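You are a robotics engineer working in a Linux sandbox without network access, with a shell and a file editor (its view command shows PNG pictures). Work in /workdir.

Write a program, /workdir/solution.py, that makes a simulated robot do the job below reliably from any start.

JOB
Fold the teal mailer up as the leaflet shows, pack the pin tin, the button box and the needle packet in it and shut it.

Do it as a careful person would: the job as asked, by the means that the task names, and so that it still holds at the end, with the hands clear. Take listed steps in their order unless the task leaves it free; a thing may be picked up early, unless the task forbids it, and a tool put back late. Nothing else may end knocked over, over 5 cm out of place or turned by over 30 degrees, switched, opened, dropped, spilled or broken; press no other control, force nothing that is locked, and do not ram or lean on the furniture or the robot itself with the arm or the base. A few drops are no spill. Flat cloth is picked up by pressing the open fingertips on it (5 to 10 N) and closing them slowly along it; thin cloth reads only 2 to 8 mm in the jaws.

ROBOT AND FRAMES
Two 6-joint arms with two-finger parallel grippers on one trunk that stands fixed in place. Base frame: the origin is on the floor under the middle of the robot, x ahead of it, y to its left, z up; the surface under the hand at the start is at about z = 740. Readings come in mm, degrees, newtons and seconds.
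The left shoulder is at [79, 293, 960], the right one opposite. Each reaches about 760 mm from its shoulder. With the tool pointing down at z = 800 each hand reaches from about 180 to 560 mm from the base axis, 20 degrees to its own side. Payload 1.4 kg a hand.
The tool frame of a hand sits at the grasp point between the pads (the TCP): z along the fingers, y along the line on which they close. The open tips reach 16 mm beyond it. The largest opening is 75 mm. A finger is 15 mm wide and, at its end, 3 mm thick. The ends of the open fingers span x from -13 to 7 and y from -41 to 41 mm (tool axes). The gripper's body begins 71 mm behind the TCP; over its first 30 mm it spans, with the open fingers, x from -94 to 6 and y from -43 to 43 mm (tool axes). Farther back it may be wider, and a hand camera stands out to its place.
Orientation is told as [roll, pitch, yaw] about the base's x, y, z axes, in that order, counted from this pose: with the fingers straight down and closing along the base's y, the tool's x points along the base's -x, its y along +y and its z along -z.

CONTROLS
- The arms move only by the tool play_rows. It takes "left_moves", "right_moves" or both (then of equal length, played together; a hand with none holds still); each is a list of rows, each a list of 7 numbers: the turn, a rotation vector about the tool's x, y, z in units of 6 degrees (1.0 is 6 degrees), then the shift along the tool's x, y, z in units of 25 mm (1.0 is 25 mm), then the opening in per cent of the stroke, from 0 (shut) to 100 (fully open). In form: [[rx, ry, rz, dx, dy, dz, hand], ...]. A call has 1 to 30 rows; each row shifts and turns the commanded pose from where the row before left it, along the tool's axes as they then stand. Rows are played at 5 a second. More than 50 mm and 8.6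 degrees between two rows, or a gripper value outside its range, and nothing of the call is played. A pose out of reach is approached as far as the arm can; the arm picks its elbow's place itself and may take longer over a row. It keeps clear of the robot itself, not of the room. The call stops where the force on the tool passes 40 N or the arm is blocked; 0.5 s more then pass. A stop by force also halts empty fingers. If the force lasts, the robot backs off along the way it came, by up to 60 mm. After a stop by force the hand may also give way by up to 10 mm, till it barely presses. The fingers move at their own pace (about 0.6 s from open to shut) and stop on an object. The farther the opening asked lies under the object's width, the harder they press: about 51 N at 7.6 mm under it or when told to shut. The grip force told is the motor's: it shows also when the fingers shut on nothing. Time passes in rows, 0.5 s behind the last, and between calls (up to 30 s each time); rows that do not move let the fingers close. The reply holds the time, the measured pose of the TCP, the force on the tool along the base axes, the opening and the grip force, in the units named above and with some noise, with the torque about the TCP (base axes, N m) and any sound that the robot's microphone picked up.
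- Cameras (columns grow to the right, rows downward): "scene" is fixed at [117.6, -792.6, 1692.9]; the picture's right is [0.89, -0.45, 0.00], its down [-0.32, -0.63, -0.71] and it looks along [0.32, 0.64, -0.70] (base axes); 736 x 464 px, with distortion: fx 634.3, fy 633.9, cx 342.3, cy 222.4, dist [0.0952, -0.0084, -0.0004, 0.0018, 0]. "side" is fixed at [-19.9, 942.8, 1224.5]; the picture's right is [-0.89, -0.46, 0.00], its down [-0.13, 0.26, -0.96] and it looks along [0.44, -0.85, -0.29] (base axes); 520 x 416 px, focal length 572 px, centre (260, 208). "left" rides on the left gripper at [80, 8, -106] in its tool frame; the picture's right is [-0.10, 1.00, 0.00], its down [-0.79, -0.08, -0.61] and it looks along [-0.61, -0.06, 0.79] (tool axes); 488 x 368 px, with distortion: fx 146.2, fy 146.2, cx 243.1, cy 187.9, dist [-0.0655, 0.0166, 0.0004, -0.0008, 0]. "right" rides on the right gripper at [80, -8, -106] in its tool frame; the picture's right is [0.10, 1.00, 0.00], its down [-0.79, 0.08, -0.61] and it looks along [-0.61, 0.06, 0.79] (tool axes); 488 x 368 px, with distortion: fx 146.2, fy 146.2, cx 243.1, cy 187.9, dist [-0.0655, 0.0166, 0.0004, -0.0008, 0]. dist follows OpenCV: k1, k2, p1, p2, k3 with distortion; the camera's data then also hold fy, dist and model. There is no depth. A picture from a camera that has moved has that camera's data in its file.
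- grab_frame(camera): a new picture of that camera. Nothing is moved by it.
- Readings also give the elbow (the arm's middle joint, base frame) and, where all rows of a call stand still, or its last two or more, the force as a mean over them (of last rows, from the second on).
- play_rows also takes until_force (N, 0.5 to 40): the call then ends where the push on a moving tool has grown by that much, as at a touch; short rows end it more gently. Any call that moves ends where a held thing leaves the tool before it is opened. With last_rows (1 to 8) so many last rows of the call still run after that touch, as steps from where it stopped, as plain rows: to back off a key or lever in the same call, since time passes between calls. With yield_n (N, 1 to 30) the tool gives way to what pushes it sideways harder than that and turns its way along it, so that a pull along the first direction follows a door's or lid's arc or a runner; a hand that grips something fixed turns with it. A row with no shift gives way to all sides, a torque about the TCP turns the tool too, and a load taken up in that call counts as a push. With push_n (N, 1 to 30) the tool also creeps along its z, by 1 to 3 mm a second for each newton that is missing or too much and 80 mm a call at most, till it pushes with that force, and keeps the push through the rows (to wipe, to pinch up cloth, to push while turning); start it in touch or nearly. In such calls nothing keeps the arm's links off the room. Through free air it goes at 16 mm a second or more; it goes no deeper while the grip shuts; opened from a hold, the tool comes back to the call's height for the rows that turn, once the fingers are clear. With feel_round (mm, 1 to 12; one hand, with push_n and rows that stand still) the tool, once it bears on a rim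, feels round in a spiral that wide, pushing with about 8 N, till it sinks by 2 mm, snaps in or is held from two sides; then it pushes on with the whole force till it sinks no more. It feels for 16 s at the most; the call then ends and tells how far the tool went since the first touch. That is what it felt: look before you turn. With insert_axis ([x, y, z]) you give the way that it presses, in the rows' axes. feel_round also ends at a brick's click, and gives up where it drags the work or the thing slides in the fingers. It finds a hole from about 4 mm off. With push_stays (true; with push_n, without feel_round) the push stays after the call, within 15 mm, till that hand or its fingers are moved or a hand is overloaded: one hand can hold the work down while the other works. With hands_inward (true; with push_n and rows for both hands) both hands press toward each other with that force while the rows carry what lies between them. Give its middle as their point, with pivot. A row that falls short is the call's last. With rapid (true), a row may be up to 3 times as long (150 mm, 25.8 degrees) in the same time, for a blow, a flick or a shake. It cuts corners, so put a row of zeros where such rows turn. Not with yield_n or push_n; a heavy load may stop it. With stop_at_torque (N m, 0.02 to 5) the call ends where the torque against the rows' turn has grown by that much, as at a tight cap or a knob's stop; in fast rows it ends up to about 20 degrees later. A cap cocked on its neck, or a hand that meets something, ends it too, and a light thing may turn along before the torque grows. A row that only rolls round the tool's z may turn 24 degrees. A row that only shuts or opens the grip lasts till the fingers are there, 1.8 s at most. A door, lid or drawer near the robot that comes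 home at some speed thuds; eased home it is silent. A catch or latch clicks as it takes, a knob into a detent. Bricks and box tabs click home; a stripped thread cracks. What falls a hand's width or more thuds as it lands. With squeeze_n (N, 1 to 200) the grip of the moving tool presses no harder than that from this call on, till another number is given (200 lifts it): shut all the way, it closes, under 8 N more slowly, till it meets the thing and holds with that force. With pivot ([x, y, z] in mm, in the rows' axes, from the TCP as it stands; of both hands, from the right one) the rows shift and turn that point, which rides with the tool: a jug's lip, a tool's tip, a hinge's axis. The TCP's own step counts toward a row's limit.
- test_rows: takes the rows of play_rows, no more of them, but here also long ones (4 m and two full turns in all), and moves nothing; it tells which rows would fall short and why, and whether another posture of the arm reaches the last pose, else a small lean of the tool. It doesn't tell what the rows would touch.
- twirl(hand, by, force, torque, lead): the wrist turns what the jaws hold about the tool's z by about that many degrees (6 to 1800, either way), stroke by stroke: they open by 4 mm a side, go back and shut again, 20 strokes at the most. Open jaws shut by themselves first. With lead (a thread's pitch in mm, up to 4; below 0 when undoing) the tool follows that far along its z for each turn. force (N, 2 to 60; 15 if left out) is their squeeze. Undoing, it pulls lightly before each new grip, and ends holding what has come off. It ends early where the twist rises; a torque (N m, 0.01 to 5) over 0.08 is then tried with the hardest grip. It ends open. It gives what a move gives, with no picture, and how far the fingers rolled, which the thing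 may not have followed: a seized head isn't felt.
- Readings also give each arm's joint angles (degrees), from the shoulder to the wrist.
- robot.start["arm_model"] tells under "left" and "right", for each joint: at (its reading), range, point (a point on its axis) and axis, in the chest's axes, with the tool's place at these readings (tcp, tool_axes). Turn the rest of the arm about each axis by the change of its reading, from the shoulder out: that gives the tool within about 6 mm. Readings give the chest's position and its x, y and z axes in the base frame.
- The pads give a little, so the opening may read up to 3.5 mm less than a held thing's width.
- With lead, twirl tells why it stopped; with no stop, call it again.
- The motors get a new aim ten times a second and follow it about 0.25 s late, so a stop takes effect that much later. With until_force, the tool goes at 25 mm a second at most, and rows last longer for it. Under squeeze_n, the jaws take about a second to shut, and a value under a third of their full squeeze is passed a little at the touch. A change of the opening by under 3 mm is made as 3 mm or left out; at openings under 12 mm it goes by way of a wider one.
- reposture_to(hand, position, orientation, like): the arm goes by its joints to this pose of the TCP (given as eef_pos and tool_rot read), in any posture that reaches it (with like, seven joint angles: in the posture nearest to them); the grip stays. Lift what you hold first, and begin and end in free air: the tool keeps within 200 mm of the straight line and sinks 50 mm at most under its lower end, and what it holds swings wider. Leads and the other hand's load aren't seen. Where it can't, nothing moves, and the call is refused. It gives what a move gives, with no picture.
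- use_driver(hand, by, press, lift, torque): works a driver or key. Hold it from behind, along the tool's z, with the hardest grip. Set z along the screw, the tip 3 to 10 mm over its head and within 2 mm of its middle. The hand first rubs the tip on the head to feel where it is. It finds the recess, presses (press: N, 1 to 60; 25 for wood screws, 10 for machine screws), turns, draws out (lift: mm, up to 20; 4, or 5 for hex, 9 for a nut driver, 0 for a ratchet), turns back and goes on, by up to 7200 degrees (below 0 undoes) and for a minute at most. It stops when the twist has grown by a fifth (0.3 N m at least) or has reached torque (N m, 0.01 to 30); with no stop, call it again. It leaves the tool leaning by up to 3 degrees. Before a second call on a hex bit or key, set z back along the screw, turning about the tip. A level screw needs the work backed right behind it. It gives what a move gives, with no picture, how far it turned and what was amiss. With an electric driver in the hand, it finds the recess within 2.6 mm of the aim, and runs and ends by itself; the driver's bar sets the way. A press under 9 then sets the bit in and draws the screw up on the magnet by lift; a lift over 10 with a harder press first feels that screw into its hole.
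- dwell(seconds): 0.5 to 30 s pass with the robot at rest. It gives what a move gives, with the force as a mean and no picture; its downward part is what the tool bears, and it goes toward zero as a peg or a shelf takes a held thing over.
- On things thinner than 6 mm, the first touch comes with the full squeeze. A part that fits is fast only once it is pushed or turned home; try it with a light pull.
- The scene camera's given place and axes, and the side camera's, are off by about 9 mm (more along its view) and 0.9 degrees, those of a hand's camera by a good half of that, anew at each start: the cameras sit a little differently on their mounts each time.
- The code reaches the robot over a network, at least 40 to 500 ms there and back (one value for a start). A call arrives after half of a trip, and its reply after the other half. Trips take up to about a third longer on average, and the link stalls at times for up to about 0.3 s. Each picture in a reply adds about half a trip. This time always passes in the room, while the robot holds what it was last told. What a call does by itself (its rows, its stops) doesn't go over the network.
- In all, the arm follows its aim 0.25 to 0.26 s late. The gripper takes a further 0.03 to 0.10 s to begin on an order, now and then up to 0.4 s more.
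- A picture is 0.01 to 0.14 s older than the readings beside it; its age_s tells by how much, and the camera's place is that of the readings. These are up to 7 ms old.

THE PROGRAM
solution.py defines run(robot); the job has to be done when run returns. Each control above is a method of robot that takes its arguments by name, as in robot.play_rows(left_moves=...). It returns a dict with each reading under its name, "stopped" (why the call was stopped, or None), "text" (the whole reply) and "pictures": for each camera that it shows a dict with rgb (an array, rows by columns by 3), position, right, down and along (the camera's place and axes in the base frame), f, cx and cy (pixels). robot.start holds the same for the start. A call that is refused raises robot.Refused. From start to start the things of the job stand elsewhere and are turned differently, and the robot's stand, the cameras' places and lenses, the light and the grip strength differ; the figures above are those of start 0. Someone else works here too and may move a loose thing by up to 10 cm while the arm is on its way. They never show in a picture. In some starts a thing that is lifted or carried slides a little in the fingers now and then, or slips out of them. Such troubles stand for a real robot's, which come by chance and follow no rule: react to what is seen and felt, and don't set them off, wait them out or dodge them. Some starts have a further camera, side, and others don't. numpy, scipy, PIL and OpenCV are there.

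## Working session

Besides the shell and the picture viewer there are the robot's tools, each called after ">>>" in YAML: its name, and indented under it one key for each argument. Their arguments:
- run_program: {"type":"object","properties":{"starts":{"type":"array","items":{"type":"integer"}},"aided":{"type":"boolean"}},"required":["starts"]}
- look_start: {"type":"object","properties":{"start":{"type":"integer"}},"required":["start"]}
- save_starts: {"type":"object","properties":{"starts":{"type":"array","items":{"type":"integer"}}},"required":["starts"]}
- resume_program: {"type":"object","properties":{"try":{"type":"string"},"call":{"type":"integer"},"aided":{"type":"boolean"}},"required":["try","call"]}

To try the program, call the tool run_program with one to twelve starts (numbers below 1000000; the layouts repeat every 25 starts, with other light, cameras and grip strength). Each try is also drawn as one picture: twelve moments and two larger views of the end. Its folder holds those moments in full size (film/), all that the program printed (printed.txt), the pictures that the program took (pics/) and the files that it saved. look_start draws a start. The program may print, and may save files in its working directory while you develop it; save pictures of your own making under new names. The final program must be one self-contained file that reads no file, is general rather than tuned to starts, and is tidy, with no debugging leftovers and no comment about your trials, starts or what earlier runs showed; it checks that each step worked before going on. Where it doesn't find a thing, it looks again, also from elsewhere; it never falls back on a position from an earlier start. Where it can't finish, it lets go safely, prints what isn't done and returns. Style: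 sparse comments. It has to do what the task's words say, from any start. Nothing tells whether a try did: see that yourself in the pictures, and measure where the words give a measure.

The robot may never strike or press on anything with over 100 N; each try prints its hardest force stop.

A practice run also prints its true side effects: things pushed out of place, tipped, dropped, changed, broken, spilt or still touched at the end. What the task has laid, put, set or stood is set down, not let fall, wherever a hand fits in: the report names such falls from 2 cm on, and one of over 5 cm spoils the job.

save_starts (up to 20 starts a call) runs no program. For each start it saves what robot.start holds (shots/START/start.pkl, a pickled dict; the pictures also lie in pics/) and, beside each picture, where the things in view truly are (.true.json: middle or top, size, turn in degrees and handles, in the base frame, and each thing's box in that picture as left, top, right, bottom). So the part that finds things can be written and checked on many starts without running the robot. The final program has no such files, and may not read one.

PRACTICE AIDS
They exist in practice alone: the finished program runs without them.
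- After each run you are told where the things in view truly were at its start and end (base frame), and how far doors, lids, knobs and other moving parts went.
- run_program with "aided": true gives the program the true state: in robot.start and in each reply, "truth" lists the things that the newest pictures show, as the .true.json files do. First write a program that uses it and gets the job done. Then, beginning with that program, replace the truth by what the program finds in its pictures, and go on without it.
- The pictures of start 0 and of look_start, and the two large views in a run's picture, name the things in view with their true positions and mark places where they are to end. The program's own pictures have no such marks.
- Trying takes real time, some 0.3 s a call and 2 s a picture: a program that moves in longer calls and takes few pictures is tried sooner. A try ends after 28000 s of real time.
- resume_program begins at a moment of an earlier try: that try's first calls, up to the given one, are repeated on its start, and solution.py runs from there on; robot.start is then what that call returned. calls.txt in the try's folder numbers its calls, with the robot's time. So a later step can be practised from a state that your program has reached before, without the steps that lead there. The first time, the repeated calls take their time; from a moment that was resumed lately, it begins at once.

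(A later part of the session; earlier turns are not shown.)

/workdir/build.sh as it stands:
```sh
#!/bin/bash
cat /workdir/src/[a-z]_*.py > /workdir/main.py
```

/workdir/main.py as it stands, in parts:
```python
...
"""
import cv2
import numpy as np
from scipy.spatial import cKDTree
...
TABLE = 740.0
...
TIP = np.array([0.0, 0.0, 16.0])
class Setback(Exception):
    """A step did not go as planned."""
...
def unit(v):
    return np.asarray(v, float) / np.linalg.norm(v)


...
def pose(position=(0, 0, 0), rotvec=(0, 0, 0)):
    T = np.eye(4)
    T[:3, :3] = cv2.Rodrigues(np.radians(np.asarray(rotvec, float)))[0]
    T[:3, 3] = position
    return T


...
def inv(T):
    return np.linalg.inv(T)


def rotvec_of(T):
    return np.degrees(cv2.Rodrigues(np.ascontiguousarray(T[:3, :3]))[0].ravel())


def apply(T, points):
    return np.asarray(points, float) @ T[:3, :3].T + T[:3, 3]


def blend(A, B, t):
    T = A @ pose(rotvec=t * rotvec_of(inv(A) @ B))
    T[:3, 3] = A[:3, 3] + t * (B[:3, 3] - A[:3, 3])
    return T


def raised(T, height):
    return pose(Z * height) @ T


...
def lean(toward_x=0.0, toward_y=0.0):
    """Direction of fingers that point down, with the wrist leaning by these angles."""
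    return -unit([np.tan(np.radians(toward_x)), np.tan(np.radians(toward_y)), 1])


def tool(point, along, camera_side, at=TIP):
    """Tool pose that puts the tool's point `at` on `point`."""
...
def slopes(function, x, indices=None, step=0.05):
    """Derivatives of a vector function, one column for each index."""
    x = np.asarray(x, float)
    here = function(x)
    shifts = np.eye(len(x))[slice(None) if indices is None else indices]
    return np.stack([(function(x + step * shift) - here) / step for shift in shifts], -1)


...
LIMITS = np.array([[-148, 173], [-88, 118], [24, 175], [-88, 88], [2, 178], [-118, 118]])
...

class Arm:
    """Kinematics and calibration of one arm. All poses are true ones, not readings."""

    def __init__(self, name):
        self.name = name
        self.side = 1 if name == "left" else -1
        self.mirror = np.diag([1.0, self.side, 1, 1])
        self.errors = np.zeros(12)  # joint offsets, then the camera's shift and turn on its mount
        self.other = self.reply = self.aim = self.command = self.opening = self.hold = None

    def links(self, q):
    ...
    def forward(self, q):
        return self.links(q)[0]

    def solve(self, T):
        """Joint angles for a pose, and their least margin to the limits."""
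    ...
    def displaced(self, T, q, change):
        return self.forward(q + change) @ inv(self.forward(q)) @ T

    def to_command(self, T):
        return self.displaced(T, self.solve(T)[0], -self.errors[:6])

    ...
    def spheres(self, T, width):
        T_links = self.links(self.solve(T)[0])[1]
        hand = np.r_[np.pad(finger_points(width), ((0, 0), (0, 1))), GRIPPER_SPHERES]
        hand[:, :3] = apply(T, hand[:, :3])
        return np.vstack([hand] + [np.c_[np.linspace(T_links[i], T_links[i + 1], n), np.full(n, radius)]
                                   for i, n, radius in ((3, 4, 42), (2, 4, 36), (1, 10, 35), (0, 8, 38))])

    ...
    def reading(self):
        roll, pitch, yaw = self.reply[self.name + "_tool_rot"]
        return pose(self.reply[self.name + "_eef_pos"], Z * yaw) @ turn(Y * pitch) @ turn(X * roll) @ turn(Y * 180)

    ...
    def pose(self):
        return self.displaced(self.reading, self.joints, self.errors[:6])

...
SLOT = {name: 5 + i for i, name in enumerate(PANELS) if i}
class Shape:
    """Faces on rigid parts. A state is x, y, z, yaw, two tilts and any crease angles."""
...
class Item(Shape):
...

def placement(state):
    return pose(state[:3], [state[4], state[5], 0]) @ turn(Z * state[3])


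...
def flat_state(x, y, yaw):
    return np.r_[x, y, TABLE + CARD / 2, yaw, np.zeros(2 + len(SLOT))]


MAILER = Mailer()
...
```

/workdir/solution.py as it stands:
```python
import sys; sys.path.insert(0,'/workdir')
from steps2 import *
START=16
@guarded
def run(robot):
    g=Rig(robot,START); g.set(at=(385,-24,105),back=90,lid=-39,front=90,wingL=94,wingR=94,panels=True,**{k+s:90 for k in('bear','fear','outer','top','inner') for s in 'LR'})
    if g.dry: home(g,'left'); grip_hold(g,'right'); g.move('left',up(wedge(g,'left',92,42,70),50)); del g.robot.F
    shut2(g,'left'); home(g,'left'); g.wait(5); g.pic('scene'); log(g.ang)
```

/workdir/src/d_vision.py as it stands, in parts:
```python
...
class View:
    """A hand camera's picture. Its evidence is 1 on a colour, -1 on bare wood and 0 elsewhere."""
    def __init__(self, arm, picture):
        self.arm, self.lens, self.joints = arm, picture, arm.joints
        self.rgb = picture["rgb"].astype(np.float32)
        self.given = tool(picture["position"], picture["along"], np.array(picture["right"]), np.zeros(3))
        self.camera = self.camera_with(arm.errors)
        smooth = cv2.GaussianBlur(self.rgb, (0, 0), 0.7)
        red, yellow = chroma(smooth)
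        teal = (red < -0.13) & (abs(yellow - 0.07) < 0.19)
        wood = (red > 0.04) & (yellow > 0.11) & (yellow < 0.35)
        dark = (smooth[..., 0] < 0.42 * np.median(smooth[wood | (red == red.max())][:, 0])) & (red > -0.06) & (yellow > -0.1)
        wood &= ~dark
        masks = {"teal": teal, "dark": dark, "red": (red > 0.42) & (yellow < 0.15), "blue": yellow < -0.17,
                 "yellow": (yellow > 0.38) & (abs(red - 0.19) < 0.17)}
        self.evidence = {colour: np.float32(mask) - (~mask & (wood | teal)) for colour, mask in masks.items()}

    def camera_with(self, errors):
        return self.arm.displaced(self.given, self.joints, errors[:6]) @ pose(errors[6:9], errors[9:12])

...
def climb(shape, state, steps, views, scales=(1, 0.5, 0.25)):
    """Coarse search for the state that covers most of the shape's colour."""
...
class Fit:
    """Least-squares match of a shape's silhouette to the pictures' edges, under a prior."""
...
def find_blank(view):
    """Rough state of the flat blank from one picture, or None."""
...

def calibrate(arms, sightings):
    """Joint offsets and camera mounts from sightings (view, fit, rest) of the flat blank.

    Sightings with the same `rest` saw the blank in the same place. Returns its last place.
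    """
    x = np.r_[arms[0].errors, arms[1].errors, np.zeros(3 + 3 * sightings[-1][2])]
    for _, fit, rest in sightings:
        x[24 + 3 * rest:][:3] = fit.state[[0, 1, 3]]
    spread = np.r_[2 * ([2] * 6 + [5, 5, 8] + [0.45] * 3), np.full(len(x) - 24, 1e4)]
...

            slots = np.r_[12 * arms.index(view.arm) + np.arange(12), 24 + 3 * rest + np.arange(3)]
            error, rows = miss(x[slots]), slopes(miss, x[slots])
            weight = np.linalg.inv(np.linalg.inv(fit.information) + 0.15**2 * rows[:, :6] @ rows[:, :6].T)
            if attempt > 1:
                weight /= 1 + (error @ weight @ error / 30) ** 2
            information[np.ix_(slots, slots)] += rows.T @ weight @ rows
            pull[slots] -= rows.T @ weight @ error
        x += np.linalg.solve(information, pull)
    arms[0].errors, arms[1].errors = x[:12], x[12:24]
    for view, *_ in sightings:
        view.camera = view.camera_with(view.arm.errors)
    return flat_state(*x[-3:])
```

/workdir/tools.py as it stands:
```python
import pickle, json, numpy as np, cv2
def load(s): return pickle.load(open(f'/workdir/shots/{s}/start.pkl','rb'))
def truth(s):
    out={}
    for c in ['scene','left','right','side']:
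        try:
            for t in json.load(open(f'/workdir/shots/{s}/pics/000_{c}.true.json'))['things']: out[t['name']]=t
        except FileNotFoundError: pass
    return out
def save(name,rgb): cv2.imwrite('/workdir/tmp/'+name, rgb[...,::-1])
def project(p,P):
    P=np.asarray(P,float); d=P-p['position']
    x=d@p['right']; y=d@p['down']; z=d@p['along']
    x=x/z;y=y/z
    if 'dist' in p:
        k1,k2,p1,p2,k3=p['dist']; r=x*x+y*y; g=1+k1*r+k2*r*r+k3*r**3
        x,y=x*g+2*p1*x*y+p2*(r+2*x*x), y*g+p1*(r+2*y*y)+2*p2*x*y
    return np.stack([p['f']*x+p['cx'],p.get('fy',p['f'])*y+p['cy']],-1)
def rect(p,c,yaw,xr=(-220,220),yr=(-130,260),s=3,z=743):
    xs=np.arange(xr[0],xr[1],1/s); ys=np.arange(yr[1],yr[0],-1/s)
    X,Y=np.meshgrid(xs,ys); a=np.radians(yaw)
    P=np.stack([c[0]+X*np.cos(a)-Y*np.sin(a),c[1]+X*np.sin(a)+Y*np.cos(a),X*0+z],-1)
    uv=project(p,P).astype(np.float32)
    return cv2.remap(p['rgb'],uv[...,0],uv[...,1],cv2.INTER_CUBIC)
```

```bash
cd /workdir && grep -rh "STOP" runs/*/log.txt | cut -c1-260 | sort | uniq -c | sort -rn | head -8; head -c 600 runs/049_start16/calls.txt; echo; python3 -c "
from tools import *
import pickle
st,o=pickle.load(open('runs/005_start16/cal.pkl','rb')); print(o[0][1].keys()); print(o[0][1].get('text'))"; for r in 037_start16 039_start16 047_start16 049_start16 050_start16 051_start16; do echo "# $r"; sed -n '/def run/,$p' runs/$r/solution.py | cut -c1-250; done
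```

```text
      7   STOP None ['right hand out of reach, approached as far as the arm can: row 1 (row 1: joint 4 at its end (1 is at the shoulder); short by 12.0 mm and 3.0 degrees)']
      4   STOP None ['right hand out of reach, approached as far as the arm can: row 1 (row 1: joint 4 at its end (1 is at the shoulder); short by 18.0 mm and 5.0 degrees)']
      3   STOP None ['right hand out of reach, approached as far as the arm can: row 5 (row 5: the arm would meet the other arm; short by 4.0 mm and 4.0 degrees)']
      3   STOP None ['right hand out of reach, approached as far as the arm can: row 2 (row 2: joint 4 at its end (1 is at the shoulder); short by 4.0 mm and 1.0 degrees)']
      3   STOP None ['right hand out of reach, approached as far as the arm can: row 1 (row 1: the arm would meet the other arm; short by 3.0 mm and 1.0 degrees)']
      3   STOP None ['right hand out of reach, approached as far as the arm can: row 1 (row 1: the arm would meet the other arm; short by 10.0 mm and 0.0 degrees)']
      3   STOP None ['right hand out of reach, approached as far as the arm can: row 1 (row 1: joint 4 at its end (1 is at the shoulder); short by 11.0 mm and 3.0 degrees)']
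      2   STOP stopped in row 14 (right hand): the held thing left the tool; the commanded pose is now the measured one []
1 6.7 s play_rows
2 8.4 s play_rows
3 10.2 s play_rows
4 15.2 s play_rows
5 16.8 s play_rows
6 18.8 s play_rows
7 20.7 s play_rows
8 22.4 s play_rows
9 24.2 s play_rows
10 27.2 s play_rows
11 28.9 s play_rows
12 30.9 s play_rows
13 32.8 s play_rows
14 34.6 s play_rows
15 36.1 s play_rows
16 40.3 s play_rows
17 42.3 s play_rows
18 44.2 s play_rows
19 45.8 s play_rows
20 47.3 s play_rows
21 49.1 s play_rows
22 50.6 s play_rows
23 52.5 s play_rows
24 52.8 s grab_frame
25 54.9 s play_rows
26 56.2 s play_rows
27 57.7 s play_rows
28 59.9 s play_rows
29 64.2 s play_rows
30 67.8 s play_rows
31 69.1 s 
dict_keys(['stopped', 'text', 't', 'left_eef_pos', 'left_tool_rot', 'left_contact_force', 'left_mean force', 'left_wrist_torque', 'left_gripper_width', 'left_finger_force', 'left_joint angles', 'left_elbow', 'right_eef_pos', 'right_tool_rot', 'right_contact_force', 'right_mean force', 'right_wrist_torque', 'right_gripper_width', 'right_finger_force', 'right_joint angles', 'right_elbow', "right joints allow a turn about the tool's z of", 'chest position', 'chest axes', 'truth', 'pictures'])
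t: 5.0
left_eef_pos: [329.6, 329.1, 949.4]
left_tool_rot: [-0.1, 0.3, -0.2]
left_contact_force: [1.5, 0.0, 0.0]
left_mean force: [1.41, 0.12, 0.64]
left_wrist_torque: [0.01, 0.03, -0.04]
left_gripper_width: 75.0
left_finger_force: 0.1
left_joint angles: [-5.3, 10.0, 0.0, 100.8, 69.6, 89.9, -5.5]
left_elbow: [125.1, 305.9, 1220.0]
right_eef_pos: [303.7, -22.4, 872.7]
right_tool_rot: [19.9, -22.3, -33.4]
right_contact_force: [-0.2, 0.7, 0.0]
right_mean force: [0.39, 1.09, 0.56]
right_wrist_torque: [-0.02, 0.03, 0.01]
right_gripper_width: 75.0
right_finger_force: 0.0
right_joint angles: [50.7, 8.6, 0.0, 123.3, 24.8, 108.7, 76.3]
right_elbow: [97.9, -253.8, 1221.1]
right joints allow a turn about the tool's z of: [40.0, -200.0]
chest position: [-0.0, 0.1, 959.8]
chest axes: [[1.0, 0.0, 0.0], [0.0, 1.0, 0.0], [0.0, 0.0, 1.0]]
# 037_start16
def run(robot):
    g=Rig(robot,START); g.set(at=(383,-87,-164))
    drag2(g,(385,-65,-196),{'left':(0,-70),'right':(0,165)}); g.set(at=(385,-70,-184))
    W=back_wall(g)
    front_wall(g,W)
# 039_start16
def run(robot):
    g=Rig(robot,START); g.set(at=(380,-70,175),back=86,lid=-35)
    if g.dry: g.aim['right']=on_lid(Plane(g,[0,46.5,0],Y,X,10),88,50)
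    front_grip(g)
    front_over(g)
    home(g,'left')
    take_wall(g,'right'); carry(g,'right',(390,-40,-90))
    ear(g,'left',-1,0); ear(g,'left',1,-24)
# 047_start16
def run(robot):
    g=Rig(robot,START); g.set(at=(406,-31,90),back=84,lid=-38,front=90,bearL=-24,bearR=-24,fearL=94,panels=True)
    if g.dry: grip_hold(g,'left')
    g.move('right',up(g.aim['right'],110),tag=None)
    ear(g,'right',1,-24); home(g,'right'); let_go(g,'left'); grip_hold(g,'right')
    ear(g,'left',1,-24); ear(g,'left',-1,-6)
    side(g,'left'); home(g,'left'); let_go(g,'right'); grip_hold(g,'left')
    side(g,'right'); g.pic('right')
    b=g.ang['back']; take_lid(g,'right',b,b+g.ang['lid']); let_go(g,'left')
    wing(g,'left'); home(g,'left'); drop_lid(g,'right'); g.pic('scene')
    b=g.ang['back']; take_lid(g,'left',b,b+g.ang['lid'])
    wing(g,'right'); home(g,'right'); drop_lid(g,'left'); g.pic('scene'); log(g.ang)
# 049_start16
def run(robot):
    g=Rig(robot,START); g.set(at=(406,-31,90),back=84,lid=-38,front=90,bearL=90,bearR=90,fearL=94,fearR=92,panels=True)
    if g.dry: home(g,'left'); grip_hold(g,'right')
    lock(g,'left'); home(g,'left'); let_go(g,'right'); grip_hold(g,'left')
    side(g,'right'); g.pic('right'); home(g,'right')
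# 050_start16
def run(robot):
    g=Rig(robot,START); g.set(at=(403,-36,90),back=90,lid=-39,front=90,panels=True,**{k+s:90 for k in('bear','fear','outer','top','inner') for s in 'LR'})
    if g.dry: home(g,'right'); grip_hold(g,'left')
    shift(g,'left',(410,-40,120))
    wing(g,'right',-1,g.ang['lid']); g.pic('right'); home(g,'right'); shift(g,'left',(410,-30,90)); let_go(g,'left'); grip_hold(g,'right'); shift(g,'right',(410,-20,60))
    wing(g,'left',1,g.ang['lid']); g.pic('left'); home(g,'left'); shift(g,'right',(385,-20,105))
    tuck(g,'left',g.ang['lid']); g.pic('left'); g.pic('scene'); log(g.ang)
    shut(g,'left',90-g.ang['lid']); home(g,'left'); g.wait(5); g.pic('scene'); log(g.ang)
# 051_start16
def run(robot):
    g=Rig(robot,START); g.set(at=(385,-24,105),back=90,lid=-39,front=90,wingL=94,wingR=94,panels=True,**{k+s:90 for k in('bear','fear','outer','top','inner') for s in 'LR'})
    if g.dry: home(g,'left'); grip_hold(g,'right')
    tuck(g,'left',g.ang['lid']); g.pic('left'); log(g.ang)
    shut(g,'left',90-g.ang['lid']); home(g,'left'); g.wait(5); g.pic('scene'); log(g.ang)
```

```bash
cd /workdir && python3 - <<'E'
s=open('src/a_geometry.py').read()
s=s.replace('import cv2\n','import re\n\nimport cv2\n',1); open('src/a_geometry.py','w').write(s)
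s=open('src/b_arm.py').read()
s=s.replace('''    def __init__(self, name):
        self.name = name
''','''    def __init__(self, name, reply):
        self.name, self.reply = name, reply
''').replace('''        self.other = self.reply = self.aim = self.command = self.opening = self.hold = None
''','''        self.mount = inv(self.reading) @ camera_pose(reply["pictures"][name])
        self.tip_in_camera = None
        self.opening = self.width
        self.other = self.aim = self.command = self.hold = None
''').replace("        T_links = self.links","        joints = self.links").replace("T_links[i], T_links[i + 1]","joints[i], joints[i + 1]")
s=s.replace('''class Arm:''','''def camera_pose(picture):
    return tool(picture["position"], picture["along"], np.array(picture["right"]), np.zeros(3))


class Arm:''')
open('src/b_arm.py','w').write(s)
s=open('src/c_shapes.py').read()
s=s.replace('''def placement(state):''','''def finger_shape(width):
    faces = []
    for side in (1, -1):
        edge = [[6.3, side * (width / 2 + out), z] for out, z in ((0, 12.4), (1.5, 12.4), (6.3, -15), (15, -36), (0, -36))]
        pad = [[x, side * width / 2, z] for x, z in ((6.3, 12.4), (6.3, -36), (-41.6, -36), (-18.4, 0.5), (-7, 12.4))]
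        faces += [(0, np.array(edge[::-side])), (0, np.array(pad[::-side]))]
    return Shape("dark", faces)


def placement(state):''')
open('src/c_shapes.py','w').write(s)
s=open('src/d_vision.py').read()
s=s.replace('''        self.arm, self.lens, self.joints = arm, picture, arm.joints
''','''        self.arm, self.lens, self.joints, self.reading = arm, picture, arm.joints, arm.reading
''').replace('''        self.given = tool(picture["position"], picture["along"], np.array(picture["right"]), np.zeros(3))
''','').replace('''self.arm.displaced(self.given, self.joints, errors[:6]) @ pose(errors[6:9], errors[9:12])''','''self.arm.displaced(self.reading, self.joints, errors[:6]) @ self.arm.mount @ pose(errors[6:9], errors[9:12])''')
s=s.replace('''def calibrate(arms, sightings):''','''def find_fingertips(arm, views):
    """Where the middle of the open fingertips lies in the camera's frame, or None."""
    mount = arm.mount @ pose(arm.errors[6:9], arm.errors[9:])
    views = [copy.copy(view) for view in views]
    for view in views:
        view.camera = mount
    fingers = finger_shape(arm.width)
    rough = climb(fingers, np.zeros(6), {0: 4, 1: 4, 2: 4}, views)[1]
    fit = Fit(fingers, rough, np.array([5, 5, 5, 0.3, 0.3, 0.3]), views, np.zeros(6), (5, 3, 2, 2))
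    return apply(inv(mount) @ placement(fit.state), TIP) if fit.matched > 20 * len(views) else None


def calibrate(arms, sightings):''')
s=s.replace('''        x += np.linalg.solve(information, pull)''','''        for i, arm in enumerate(arms):
            def tip_miss(v):
                return apply(inv(arm.mount @ pose(v[:3], v[3:])), TIP) - arm.tip_in_camera

            if arm.tip_in_camera is not None:
                slots = 12 * i + np.arange(6, 12)
                rows = slopes(tip_miss, x[slots])
                information[np.ix_(slots, slots)] += rows.T @ rows / 0.5**2
                pull[slots] -= rows.T @ tip_miss(x[slots]) / 0.5**2
        x += np.linalg.solve(information, pull)''')
open('src/d_vision.py','w').write(s)
s=open('src/a_geometry.py').read()
s=s.replace('import re\n','import copy\nimport re\n',1); open('src/a_geometry.py','w').write(s)
E
cat > src/e_rig.py <<'E'
# ---------------------------------------------------------------- motion

class Rig:
    """Moves both arms by true poses and keeps them clear of the room and of each other."""

    def __init__(self, robot):
        self.robot = robot
        self.arms = self.left, self.right = [Arm(name, robot.start) for name in ("left", "right")]
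        self.left.other, self.right.other = self.right, self.left
        self.random = np.random.default_rng(1)
        self.near, self.far, self.left_end, self.right_end = 0.0, 520.0, 0.0, 1e3  # the free part of the table
        self.middle = 0.0
        self.clicks = 0
        self.settle()

    def note(self, reply):
        for arm in self.arms:
            arm.reply = reply
        self.clicks += bool(re.search(r"heard:.*click", reply["text"]))
        return reply

    def settle(self):
        for arm in self.arms:
            arm.command, arm.aim = arm.reading, arm.pose

    def wait(self, seconds):
        self.note(self.robot.dwell(seconds=seconds))

    def picture(self, arm):
        return View(arm, self.note(self.robot.grab_frame(camera=arm.name))["pictures"][arm.name])

    def move(self, arm, poses, opening=None, step=20, rest=1):
        """Goes through the poses. A single opening is set at once, a list of them along the way."""
        poses = [poses] if isinstance(poses, np.ndarray) else poses
        if opening is not None and not np.ndim(opening):
            arm.opening, opening = opening, None
        self.play([{arm: (T, arm.opening if opening is None else opening[i])} for i, T in enumerate(poses)], step, rest)

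    def move_both(self, legs, step=20, rest=1):
        self.play([{arm: (T, arm.opening) for arm, T in leg.items()} for leg in legs], step, rest)

    def jaws(self, arm, opening, rest=3):
        self.move(arm, arm.aim, opening, rest=rest)

    def play(self, legs, step, rest):
        rows, leg_of_row = {arm: [] for arm in self.arms}, []
        for index, leg in enumerate(legs):
            goals = {arm: leg.get(arm, (arm.aim, arm.opening)) for arm in self.arms}
            commands = {arm: arm.to_command(goals[arm][0]) for arm in self.arms}
            changes = [inv(arm.command) @ commands[arm] for arm in self.arms]
            count = 1 + int(max(max(np.linalg.norm(D[:3, 3]) / step, np.linalg.norm(rotvec_of(D)) / min(8, 0.7 * step))
                                for D in changes))
            for arm in self.arms:
                path = [blend(arm.command, commands[arm], t) for t in np.linspace(0, 1, count + 1)]
                for A, B, opening in zip(path, path[1:], np.linspace(arm.opening, goals[arm][1], count + 1)[1:]):
                    D = inv(A) @ B
                    rows[arm].append(np.r_[rotvec_of(D) / 6, D[:3, 3] / 25, min(100, opening / 0.75)].tolist())
                arm.command, (arm.aim, arm.opening) = commands[arm], goals[arm]
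            leg_of_row += [index] * count
        for arm in self.arms:
            rows[arm] += [[0] * 6 + rows[arm][-1][6:]] * rest
        for first in range(0, len(leg_of_row) + rest, 30):
            moves = {arm.name + "_moves": rows[arm][first:first + 30] for arm in self.arms}
            reply = self.note(self.robot.play_rows(**moves))
            reason = reply["stopped"] or ("out of reach" if "out of reach" in reply["text"] else None)
            if reason:
                number = re.search(r"row (\d+)", reason)
                row = min(first + (int(number[1]) - 1 if number else 0), len(leg_of_row) - 1)
                for arm in self.arms:
                    arm.command, arm.opening = arm.reading, rows[arm][row][6] * 0.75
                if "left the tool" in reason:
                    return self.play(legs[leg_of_row[row]:], step, rest)
                self.settle()
                raise Setback(reason)

    def clearance(self, arm, poses, opening, things=None):
        """Least room left at these poses; `things` is a tree of points to keep off."""
        other = arm.other.spheres(arm.other.aim, arm.other.opening)
        least = np.inf
        for T in poses:
            spheres = arm.spheres(T, opening)
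            (x, y, z), radii = spheres[:, :3].T, spheres[:, 3]
            gaps = [self.far + 0.15 * (z - TABLE) - x,
                    np.maximum(y - self.right_end, z - TABLE - 90),
                    np.maximum(x - 160, z - 865),
                    np.where(np.arange(len(z)) < 24, np.inf, z - TABLE),
                    (cdist(spheres[:, :3], other[:, :3]) - other[:, 3]).min(1) - 5]
            if things is not None:
                gaps.append(things.query(spheres[:, :3], distance_upper_bound=120)[0])
            least = min(least, (np.min(gaps, 0) - radii).min(), 3 * arm.solve(T)[1])
        return least

    def things(self):
        return None

    def travel(self, arm, goal, opening=None):
        """Goes to a pose through free air, by the first route that leaves room."""
        opening = arm.opening if opening is None else opening
        widest, things = max(opening, arm.opening), self.things()
        wanted = min(20, self.clearance(arm, [arm.aim, goal], widest, things) - 2)

        def joints(T):
            return np.clip(arm.solve(T)[0], LIMITS[:, 0] + 7, LIMITS[:, 1] - 7)

        def route(lift_from, lift_to, by_home):
            stops = [raised(arm.aim, lift_from)] * (lift_from > 0) + [self.home_pose(arm)] * by_home
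            stops = [arm.solve(arm.aim)[0], *map(joints, stops + [raised(goal, lift_to)] * (lift_to > 0)), arm.solve(goal)[0]]
            return [arm.forward(q) for a, b in zip(stops, stops[1:])
                    for q in np.linspace(a, b, 2 + int((abs(b - a) / [4, 4, 5, 7, 7, 8]).max()))[1:]]

        best = -np.inf, None
        for choice in sorted(np.ndindex(4, 4, 2), key=lambda c: c[0] + c[1] + 2.5 * c[2]):
            poses = route(50 * choice[0], 50 * choice[1], choice[2])
            best = max(best, (self.clearance(arm, poses, widest, things), poses), key=lambda option: option[0])
            if best[0] >= wanted:
                break
        self.move(arm, best[1], opening, step=40)

    def home_pose(self, arm):
        return tool([330, self.middle + 300 * arm.side, 920], lean(0, 8 * arm.side), 0.6 * arm.side * Y - X)

    def go_home(self, arm):
        self.travel(arm, self.home_pose(arm))

    def viewpoints(self, arm, target, distance, count):
        """Well spread poses from which the hand's camera sees the target over its fingers."""
        options, things = [], self.things()
        for _ in range(3000):
            T = tool(np.zeros(3), lean(*self.random.uniform(-40, 40, 2)), np.array([*self.random.normal(size=2), 0]))
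            camera = T @ arm.mount
            sight = camera[:3, :3] @ unit(self.random.uniform([-0.5, -0.6, 1], [0.5, -0.2, 1]))
            T = pose(target - camera[:3, 3] - sight * distance * self.random.uniform(0.85, 1.15)) @ T
            if sight[2] < -0.7 and arm.solve(T)[1] > 10 and self.clearance(arm, [T], 75, things) > 25:
                options.append(T)
                if len(options) == 12 * count:
                    break
        angles = np.reshape([arm.solve(T)[0] for T in options], (-1, 6)) * [1, 1, 1, 1, 1, 0.5]
        taken = []
        while len(taken) < min(count, len(options)):
            taken.append(cdist(angles, angles[taken] if taken else [angles.mean(0)]).min(1).argmax())
        return [options[i] for i in sorted(taken, key=lambda i: angles[i, 5])]


E
cat > src/f_job.py <<'E'
# ---------------------------------------------------------------- the job

class Job(Rig):
    def __init__(self, robot):
        super().__init__(robot)
        self.box = None
        self.sightings, self.rests = [], 0
        self.items = [Item("pin tin", "red", 56, 34, (-29, -15)), Item("button box", "yellow", 52, 34, (30, -15)),
                      Item("needle packet", "blue", 62, 26, (0, 23))]

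    def sight_blank(self, view):
        """Measures the flat blank in a picture and refines the calibration with it."""
        spread = np.r_[30, 30, 20, 10, 4, 4, np.zeros(len(SLOT))]
        for known in (self.box, None):
            rough = find_blank(view) if known is None else climb(MAILER, known, {0: 16, 1: 16, 3: 4}, [view])[1]
            if rough is None:
                return False
            fit = Fit(MAILER, rough, spread, [view], reaches=(14, 9, 6, 4, 3, 2, 2))
            if fit.matched > 90 and fit.quality > 0.8:
                break
        else:
            return False
        if self.sightings and self.sightings[-1][2] == self.rests:
            practised = sum(seen.arm is view.arm for seen, *_ in self.sightings) > 3
            self.rests += np.hypot(*(fit.state - self.box)[:2]) > (15 if practised else 70)
        self.sightings.append((view, fit, self.rests))
        self.box = calibrate(self.arms, self.sightings)
        self.settle()
        return True

    def survey(self):
        """Finds the blank and calibrates both arms on it. Returns the pictures."""
        views = []
        for arm in self.arms:
            self.travel(arm, self.home_pose(arm), 75)
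        for arm in self.arms[::-1]:
            views.append(self.picture(arm))
            self.sight_blank(views[-1])
        self.middle, self.far = self.box[1], max(self.far, self.box[0] + 170)
        for arm in self.arms[::-1]:
            self.go_home(arm.other)
            for T in self.viewpoints(arm, apply(placement(self.box), 35 * Y), 330, 5) + [self.home_pose(arm)]:
                self.travel(arm, T)
                views.append(self.picture(arm))
                self.sight_blank(views[-1])
            arm.tip_in_camera = find_fingertips(arm, [view for view in views if view.arm is arm])
        self.box = calibrate(self.arms, self.sightings)
        self.settle()
        for view in views:
            view.camera = view.camera_with(view.arm.errors)
        return views
E
./build.sh
cat > dev.py <<'E'
import sys,pickle,time,copy,traceback; sys.path.insert(0,'/workdir')
import main
from main import *
np.set_printoptions(precision=1,suppress=True,linewidth=220)
LOG=open('log.txt','w')
def log(*a): print(*a,file=LOG,flush=True)
def f0(v): return ','.join(f'{x:.0f}' for x in v)
TNAME={'front wall':'front','back wall':'back','lid':'lid','tuck flap':'tuck'}
for n,s in(('left',-1),('right',1)):
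    for a,b in(('front ear','front ear'),('back ear','back ear'),('outer wall','outer wall'),('wall top','wall top'),('inner wall','inner wall'),('lid wing','wing')): TNAME[f'{n} {a}']=(b,s)
def short(k): return k if isinstance(k,str) else k[0][0]+k[0].split()[-1][:3]+'LR'[k[1]>0]
class Dev(Job):
    def __init__(s,robot):
        s.truth=flat_state(0,0,0); s.titems={}; s.pics=[]; s.tilt=0; s.age=np.zeros(22); super().__init__(robot); s.note(robot.start)
    def note(s,r):
        for t in r.get('truth',[]):
            if t['name']=='teal mailer': s.truth[[0,1,3]]=*t['centre'][:2],t['yaw']; s.tilt=t['tilt']; s.age[0]=r['t']
            elif t['name'][12:] in TNAME: k=SLOT[TNAME[t['name'][12:]]]; s.truth[k]=t['now']; s.age[k]=r['t']
            elif 'teal' not in t['name']: s.titems[t['name']]=(*t['centre'],t.get('yaw'),t.get('tilt'))
        return super().note(r)
    @property
    def t(s): return s.left.reply['t']
    def picture(s,arm):
        v=super().picture(arm); r={k:x for k,x in arm.reply.items() if k not in('truth','text','pictures')}
        s.pics.append(dict(h=arm.name,r=r,p=v.lens,errors=arm.errors.copy(),truth=s.truth.copy(),age=s.t-s.age,items=dict(s.titems),box=None if s.box is None else s.box.copy())); return v
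    def dump(s):
        pickle.dump(dict(pics=s.pics,mount={a.name:a.mount for a in s.arms},errors={a.name:a.errors for a in s.arms}),open('pics.pkl','wb'))
E
cat > solution.py <<'E'
import sys; sys.path.insert(0,'/workdir')
from dev import *
def run(robot):
    g=Dev(robot)
    try:
        g.survey()
        for v,f,k in g.sightings: log(v.arm.name,k,f.state[:6],f.matched,round(f.quality,2))
        log(g.t,g.box[:4],g.truth[:4],len(g.pics))
        for a in g.arms: log(a.errors,a.tip_in_camera)
    except Exception: log(traceback.format_exc())
    g.dump()
E
cat > fake.py <<'E'
import sys,os; sys.path.insert(0,'/workdir')
from main import *
import tools
from scipy.spatial.transform import Rotation as Rot
class Fake:
    class Refused(Exception): pass
    def __init__(s,n):
        s.start=tools.load(n); s.start['truth']=list(tools.truth(n).values()); s.A={h:Arm(h,s.start) for h in('left','right')}
        s.T={h:a.reading for h,a in s.A.items()}; s.w={h:75 for h in s.A}; s.t=0; s.watch=None
    def reply(s):
        r={'stopped':None,'text':'','truth':[],'pictures':s.start['pictures'],'t':s.t}
        for h,T in s.T.items():
            r.update({h+'_eef_pos':T[:3,3],h+'_tool_rot':Rot.from_matrix(T[:3,:3]@np.diag([-1,1,-1])).as_euler('xyz',degrees=True),h+'_joint angles':np.insert(s.A[h].solve(T)[0],2,0),h+'_gripper_width':s.w[h],h+'_finger_force':0,h+'_contact_force':np.zeros(3)})
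        return r
    def play_rows(s,left_moves=None,right_moves=None,**kw):
        M={h:m for h,m in(('left',left_moves),('right',right_moves)) if m}; s.t+=.8
        for i in range(len(next(iter(M.values())))):
            s.t+=.2
            for h,m in M.items():
                r=np.array(m[i]); assert np.linalg.norm(r[:3])*6<8.6 and np.linalg.norm(r[3:6])<2 and 0<=r[6]<=100
                s.T[h]=s.T[h]@pose(r[3:6]*25,r[:3]*6); s.w[h]=r[6]*.75
            if s.watch: s.watch([h for h,m in M.items() if np.abs(m[i][:6]).max()>1e-4])
        return s.reply()
    def dwell(s,seconds): s.t+=seconds; return s.reply()
    def grab_frame(s,camera): return s.reply()
E
cat > tmp/t5.py <<'E'
import sys,os; sys.path.insert(0,'/workdir'); os.chdir('/workdir/tmp')
from fake import *
from dev import *
import main
main.find_fingertips=lambda *a:None
for n in (19,3,21,8):
    R=Fake(n); g=Dev(R); low=[99]
    def sb(v): g.box=g.truth.copy(); print(v.arm.name[0],f0(v.reading[:3,3]),'q',f0(v.joints),end=' | ') if n==19 else 0
    g.sight_blank=sb; main.calibrate=lambda *a:g.box
    def watch(hs):
        for h in hs:
            a=g.arms[h=='right']; o=a.other; keep=o.aim; o.aim=R.T[o.name]; low[0]=min(low[0],g.clearance(a,[R.T[h]],R.w[h])); o.aim=keep
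    R.watch=watch; t0=time.time(); v=g.survey(); print('\n',n,len(v),R.t,low,time.time()-t0)
E
python3 tmp/t5.py
```

```text
r 330,-302,936 q -1,9,105,66,82,-31 | l 330,302,936 q -1,9,105,66,82,-31 | r 408,-375,942 q -25,-0,121,39,48,-103 | r 420,-231,992 q 25,15,89,73,107,-96 | r 309,-258,906 q 33,-25,152,26,110,-86 | r 505,-349,937 q -19,36,73,66,70,76 | r 306,-291,928 q -17,-31,148,37,77,91 | r 330,-590,936 q -43,37,65,83,84,-74 | l 391,-100,901 q 58,27,105,10,99,-103 | l 391,-212,941 q 67,60,36,49,114,-57 | l 405,-96,892 q 35,45,74,43,59,93 | l 359,-209,906 q 58,36,93,3,99,96 | l 372,-292,964 q 61,58,37,42,101,105 | l 330,14,936 q 43,32,73,69,84,12 | 
 19 14 70.20000000000034 [np.float64(14.449281256185145)] 2.7686214447021484

 3 14 68.00000000000033 [np.float64(20.439600390978853)] 2.6387391090393066

 21 14 67.6000000000003 [np.float64(21.000000000005457)] 1.7768797874450684

 8 14 63.00000000000028 [np.float64(18.428514908314355)] 2.0135607719421387
```

```bash
cd /workdir && sed -i 's/self.middle, self.far = self.box\[1\], /self.middle, self.far = np.clip(self.box[1], -200, 0), /' src/f_job.py && sed -i 's/lean(0, 8 \* arm.side), 0.6/lean(8, 8 * arm.side), 0.6/' src/e_rig.py && ./build.sh
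```

```text
(no output)
```

>>> run_program:
  starts: [0,1,3,5,6,8,9,10,14,19,20,21]
  aided: true

```text
start 0: the program ran to its end; ended at 4 s after 3 calls; force stops 0; side effects: none; picture: runs/054_start0/film.png
truly, at the start (base frame, mm): teal mailer middle [440.0, -161.0, 741.0], turned -28.0 degrees; pin tin middle [525.0, 182.0, 748.0], turned -11.0 degrees; teal mailer inside top [442.0, -157.0, 743.0], turned -28.0 degrees; button box middle [343.0, 78.0, 748.0], turned -169.0 degrees; needle packet middle [424.0, 98.0, 748.0], turned 112.0 degrees; teal mailer left front ear middle [322.0, -181.0, 741.0], turned to -0.0 degrees (shut 90.0, open 0.0); teal mailer left outer wall middle [346.0, -111.0, 741.0], turned to -0.0 degrees (shut 90.0, open 0.0); teal mailer front wall middle [406.0, -226.0, 741.0], turned to 0.0 degrees (shut 90.0, open 0.0); teal mailer left wall top middle [319.0, -97.0, 741.0], turned to -0.0 degrees (shut 90.0, open 0.0); teal mailer left inner wall middle [292.0, -83.0, 741.0], turned to -0.0 degrees (shut 90.0, open 0.0); teal mailer left back ear middle [390.0, -52.0, 741.0], turned to 0.0 degrees (shut 90.0, open 0.0); teal mailer back wall middle [474.0, -95.0, 741.0], turned to -0.0 degrees (shut 90.0, open 0.0); teal mailer right front ear middle [491.0, -269.0, 741.0], turned to -0.0 degrees (shut 90.0, open 0.0); teal mailer left lid wing middle [431.0, 9.0, 741.0], turned to 0.0 degrees (shut 90.0, open 0.0); teal mailer right outer wall middle [534.0, -210.0, 741.0], turned to -0.0 degrees (shut 90.0, open 0.0); teal mailer right back ear middle [558.0, -140.0, 741.0], turned to 0.0 degrees (shut 90.0, open 0.0)
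truly, at the end (base frame, mm): teal mailer middle [440.0, -161.0, 741.0], turned -28.0 degrees; pin tin middle [525.0, 182.0, 748.0], turned -11.0 degrees; teal mailer inside top [442.0, -157.0, 743.0], turned -28.0 degrees; button box middle [343.0, 78.0, 748.0], turned -169.0 degrees; needle packet middle [424.0, 98.0, 748.0], turned 112.0 degrees; teal mailer front wall middle [406.0, -226.0, 741.0], turned to 0.0 degrees (shut 90.0, open 0.0); teal mailer left front ear middle [322.0, -181.0, 741.0], turned to -0.0 degrees (shut 90.0, open 0.0); teal mailer right front ear middle [491.0, -269.0, 741.0], turned to -0.0 degrees (shut 90.0, open 0.0); ribbon reel middle [404.0, -495.0, 778.0], turned 0.0 degrees; teal mailer left outer wall middle [346.0, -111.0, 741.0], turned to -0.0 degrees (shut 90.0, open 0.0); ribbon reel middle [458.0, -495.0, 778.0], turned 0.0 degrees; teal mailer left wall top middle [319.0, -97.0, 741.0], turned to -0.0 degrees (shut 90.0, open 0.0); teal mailer right outer wall middle [534.0, -210.0, 741.0], turned to -0.0 degrees (shut 90.0, open 0.0); teal mailer left inner wall middle [292.0, -83.0, 741.0], turned to -0.0 degrees (shut 90.0, open 0.0); ribbon reel middle [512.0, -495.0, 778.0], turned 0.0 degrees; teal mailer right wall top middle [561.0, -224.0, 741.0], turned to -0.0 degrees (shut 90.0, open 0.0)
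truly, parts that move: teal mailer left front ear turns from 90 (shut) to 0 (open) degrees: -0 at the start, -0 to -0 on the way, -0 at the end; teal mailer left outer wall turns from 90 (shut) to 0 (open) degrees: -0 at the start, -0 to -0 on the way, -0 at the end; teal mailer front wall turns from 90 (shut) to 0 (open) degrees: 0 at the start, 0 to 0 on the way, 0 at the end; teal mailer left wall top turns from 90 (shut) to 0 (open) degrees: -0 at the start, -0 to -0 on the way, -0 at the end; teal mailer left inner wall turns from 90 (shut) to 0 (open) degrees: -0 at the start, -0 to -0 on the way, -0 at the end; teal mailer left back ear turns from 90 (shut) to 0 (open) degrees: 0 at the start, 0 to 0 on the way, 0 at the end; teal mailer back wall turns from 90 (shut) to 0 (open) degrees: -0 at the start, -0 to -0 on the way, -0 at the end; teal mailer right front ear turns from 90 (shut) to 0 (open) degrees: -0 at the start, -0 to -0 on the way, -0 at the end

start 1: the program ran to its end; ended at 5 s after 3 calls; force stops 0; side effects: none; picture: runs/054_start1/film.png
truly, at the start (base frame, mm): teal mailer middle [335.0, -116.0, 741.0], turned -119.0 degrees; pin tin middle [381.0, 148.0, 748.0], turned 152.0 degrees; teal mailer inside top [338.0, -118.0, 743.0], turned -119.0 degrees; button box middle [474.0, 115.0, 748.0], turned -102.0 degrees; needle packet middle [554.0, -29.0, 748.0], turned 133.0 degrees; teal mailer right back ear middle [351.0, -234.0, 741.0], turned to 0.0 degrees (shut 90.0, open 0.0); teal mailer back wall middle [399.0, -152.0, 741.0], turned to -0.0 degrees (shut 90.0, open 0.0); teal mailer right outer wall middle [283.0, -208.0, 741.0], turned to -0.0 degrees (shut 90.0, open 0.0); teal mailer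 right wall top middle [267.0, -235.0, 741.0], turned to -0.0 degrees (shut 90.0, open 0.0); teal mailer right lid wing middle [419.0, -263.0, 741.0], turned to 0.0 degrees (shut 90.0, open 0.0); teal mailer left front ear middle [318.0, 3.0, 741.0], turned to -0.0 degrees (shut 90.0, open 0.0); teal mailer lid middle [462.0, -188.0, 741.0], turned to -0.0 degrees (shut 90.0, open 0.0); teal mailer right inner wall middle [253.0, -261.0, 741.0], turned to -0.0 degrees (shut 90.0, open 0.0); teal mailer right front ear middle [225.0, -163.0, 741.0], turned to -0.0 degrees (shut 90.0, open 0.0); teal mailer left inner wall middle [417.0, 30.0, 741.0], turned to -0.0 degrees (shut 90.0, open 0.0); teal mailer front wall middle [271.0, -79.0, 741.0], turned to 0.0 degrees (shut 90.0, open 0.0)
truly, at the end (base frame, mm): teal mailer middle [335.0, -116.0, 741.0], turned -119.0 degrees; pin tin middle [381.0, 148.0, 748.0], turned 152.0 degrees; teal mailer inside top [338.0, -118.0, 743.0], turned -119.0 degrees; button box middle [474.0, 115.0, 748.0], turned -102.0 degrees; needle packet middle [554.0, -29.0, 748.0], turned 133.0 degrees; teal mailer right back ear middle [351.0, -234.0, 741.0], turned to 0.0 degrees (shut 90.0, open 0.0); teal mailer right lid wing middle [419.0, -263.0, 741.0], turned to 0.0 degrees (shut 90.0, open 0.0); teal mailer right inner wall middle [253.0, -261.0, 741.0], turned to -0.0 degrees (shut 90.0, open 0.0); teal mailer right wall top middle [267.0, -235.0, 741.0], turned to -0.0 degrees (shut 90.0, open 0.0); teal mailer right outer wall middle [283.0, -208.0, 741.0], turned to -0.0 degrees (shut 90.0, open 0.0); ribbon reel middle [358.0, -495.0, 778.0], turned 0.0 degrees; ribbon reel middle [304.0, -495.0, 778.0], turned 0.0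 degrees; teal mailer back wall middle [399.0, -152.0, 741.0], turned to -0.0 degrees (shut 90.0, open 0.0); teal mailer lid middle [462.0, -188.0, 741.0], turned to -0.0 degrees (shut 90.0, open 0.0); ribbon reel middle [412.0, -495.0, 778.0], turned 0.0 degrees; teal mailer right front ear middle [225.0, -163.0, 741.0], turned to -0.0 degrees (shut 90.0, open 0.0)
truly, parts that move: teal mailer right back ear turns from 90 (shut) to 0 (open) degrees: 0 at the start, 0 to 0 on the way, 0 at the end; teal mailer back wall turns from 90 (shut) to 0 (open) degrees: -0 at the start, -0 to -0 on the way, -0 at the end; teal mailer right outer wall turns from 90 (shut) to 0 (open) degrees: -0 at the start, -0 to -0 on the way, -0 at the end; teal mailer right wall top turns from 90 (shut) to 0 (open) degrees: -0 at the start, -0 to -0 on the way, -0 at the end; teal mailer right lid wing turns from 90 (shut) to 0 (open) degrees: 0 at the start, 0 to 0 on the way, 0 at the end; teal mailer left front ear turns from 90 (shut) to 0 (open) degrees: -0 at the start, -0 to -0 on the way, -0 at the end; teal mailer lid turns from 90 (shut) to 0 (open) degrees: -0 at the start, -0 to -0 on the way, -0 at the end; teal mailer right inner wall turns from 90 (shut) to 0 (open) degrees: -0 at the start, -0 to -0 on the way, -0 at the end

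start 3: the program ran to its end; ended at 4 s after 3 calls; force stops 0; side effects: none; picture: runs/054_start3/film.png
truly, at the start (base frame, mm): teal mailer middle [472.0, -202.0, 741.0], turned -96.0 degrees; pin tin middle [504.0, 121.0, 748.0], turned 51.0 degrees; teal mailer inside top [476.0, -202.0, 743.0], turned -96.0 degrees; button box middle [616.0, 132.0, 748.0], turned 97.0 degrees; needle packet middle [578.0, -14.0, 748.0], turned -1.0 degrees; teal mailer front wall middle [399.0, -194.0, 741.0], turned to 0.0 degrees (shut 90.0, open 0.0); teal mailer right front ear middle [390.0, -289.0, 741.0], turned to -0.0 degrees (shut 90.0, open 0.0); teal mailer left front ear middle [410.0, -100.0, 741.0], turned to -0.0 degrees (shut 90.0, open 0.0); teal mailer right outer wall middle [461.0, -307.0, 741.0], turned to -0.0 degrees (shut 90.0, open 0.0); teal mailer right wall top middle [458.0, -338.0, 741.0], turned to -0.0 degrees (shut 90.0, open 0.0); teal mailer left outer wall middle [483.0, -97.0, 741.0], turned to -0.0 degrees (shut 90.0, open 0.0); teal mailer right inner wall middle [455.0, -368.0, 741.0], turned to -0.0 degrees (shut 90.0, open 0.0); teal mailer back wall middle [546.0, -210.0, 741.0], turned to -0.0 degrees (shut 90.0, open 0.0); teal mailer left wall top middle [487.0, -66.0, 741.0], turned to -0.0 degrees (shut 90.0, open 0.0); teal mailer right back ear middle [534.0, -304.0, 741.0], turned to 0.0 degrees (shut 90.0, open 0.0); teal mailer left inner wall middle [490.0, -36.0, 741.0], turned to -0.0 degrees (shut 90.0, open 0.0)
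truly, at the end (base frame, mm): teal mailer middle [472.0, -202.0, 741.0], turned -96.0 degrees; pin tin middle [504.0, 121.0, 748.0], turned 51.0 degrees; teal mailer inside top [476.0, -202.0, 743.0], turned -96.0 degrees; button box middle [616.0, 132.0, 748.0], turned 97.0 degrees; needle packet middle [578.0, -14.0, 748.0], turned -1.0 degrees; teal mailer right front ear middle [390.0, -289.0, 741.0], turned to -0.0 degrees (shut 90.0, open 0.0); teal mailer front wall middle [399.0, -194.0, 741.0], turned to 0.0 degrees (shut 90.0, open 0.0); teal mailer right outer wall middle [461.0, -307.0, 741.0], turned to -0.0 degrees (shut 90.0, open 0.0); teal mailer right wall top middle [458.0, -338.0, 741.0], turned to -0.0 degrees (shut 90.0, open 0.0); teal mailer right inner wall middle [455.0, -368.0, 741.0], turned to -0.0 degrees (shut 90.0, open 0.0); teal mailer right back ear middle [534.0, -304.0, 741.0], turned to 0.0 degrees (shut 90.0, open 0.0); teal mailer left front ear middle [410.0, -100.0, 741.0], turned to -0.0 degrees (shut 90.0, open 0.0); teal mailer back wall middle [546.0, -210.0, 741.0], turned to -0.0 degrees (shut 90.0, open 0.0); ribbon reel middle [454.0, -545.0, 778.0], turned 0.0 degrees; teal mailer left outer wall middle [483.0, -97.0, 741.0], turned to -0.0 degrees (shut 90.0, open 0.0); teal mailer right lid wing middle [609.0, -304.0, 741.0], turned to 0.0 degrees (shut 90.0, open 0.0)
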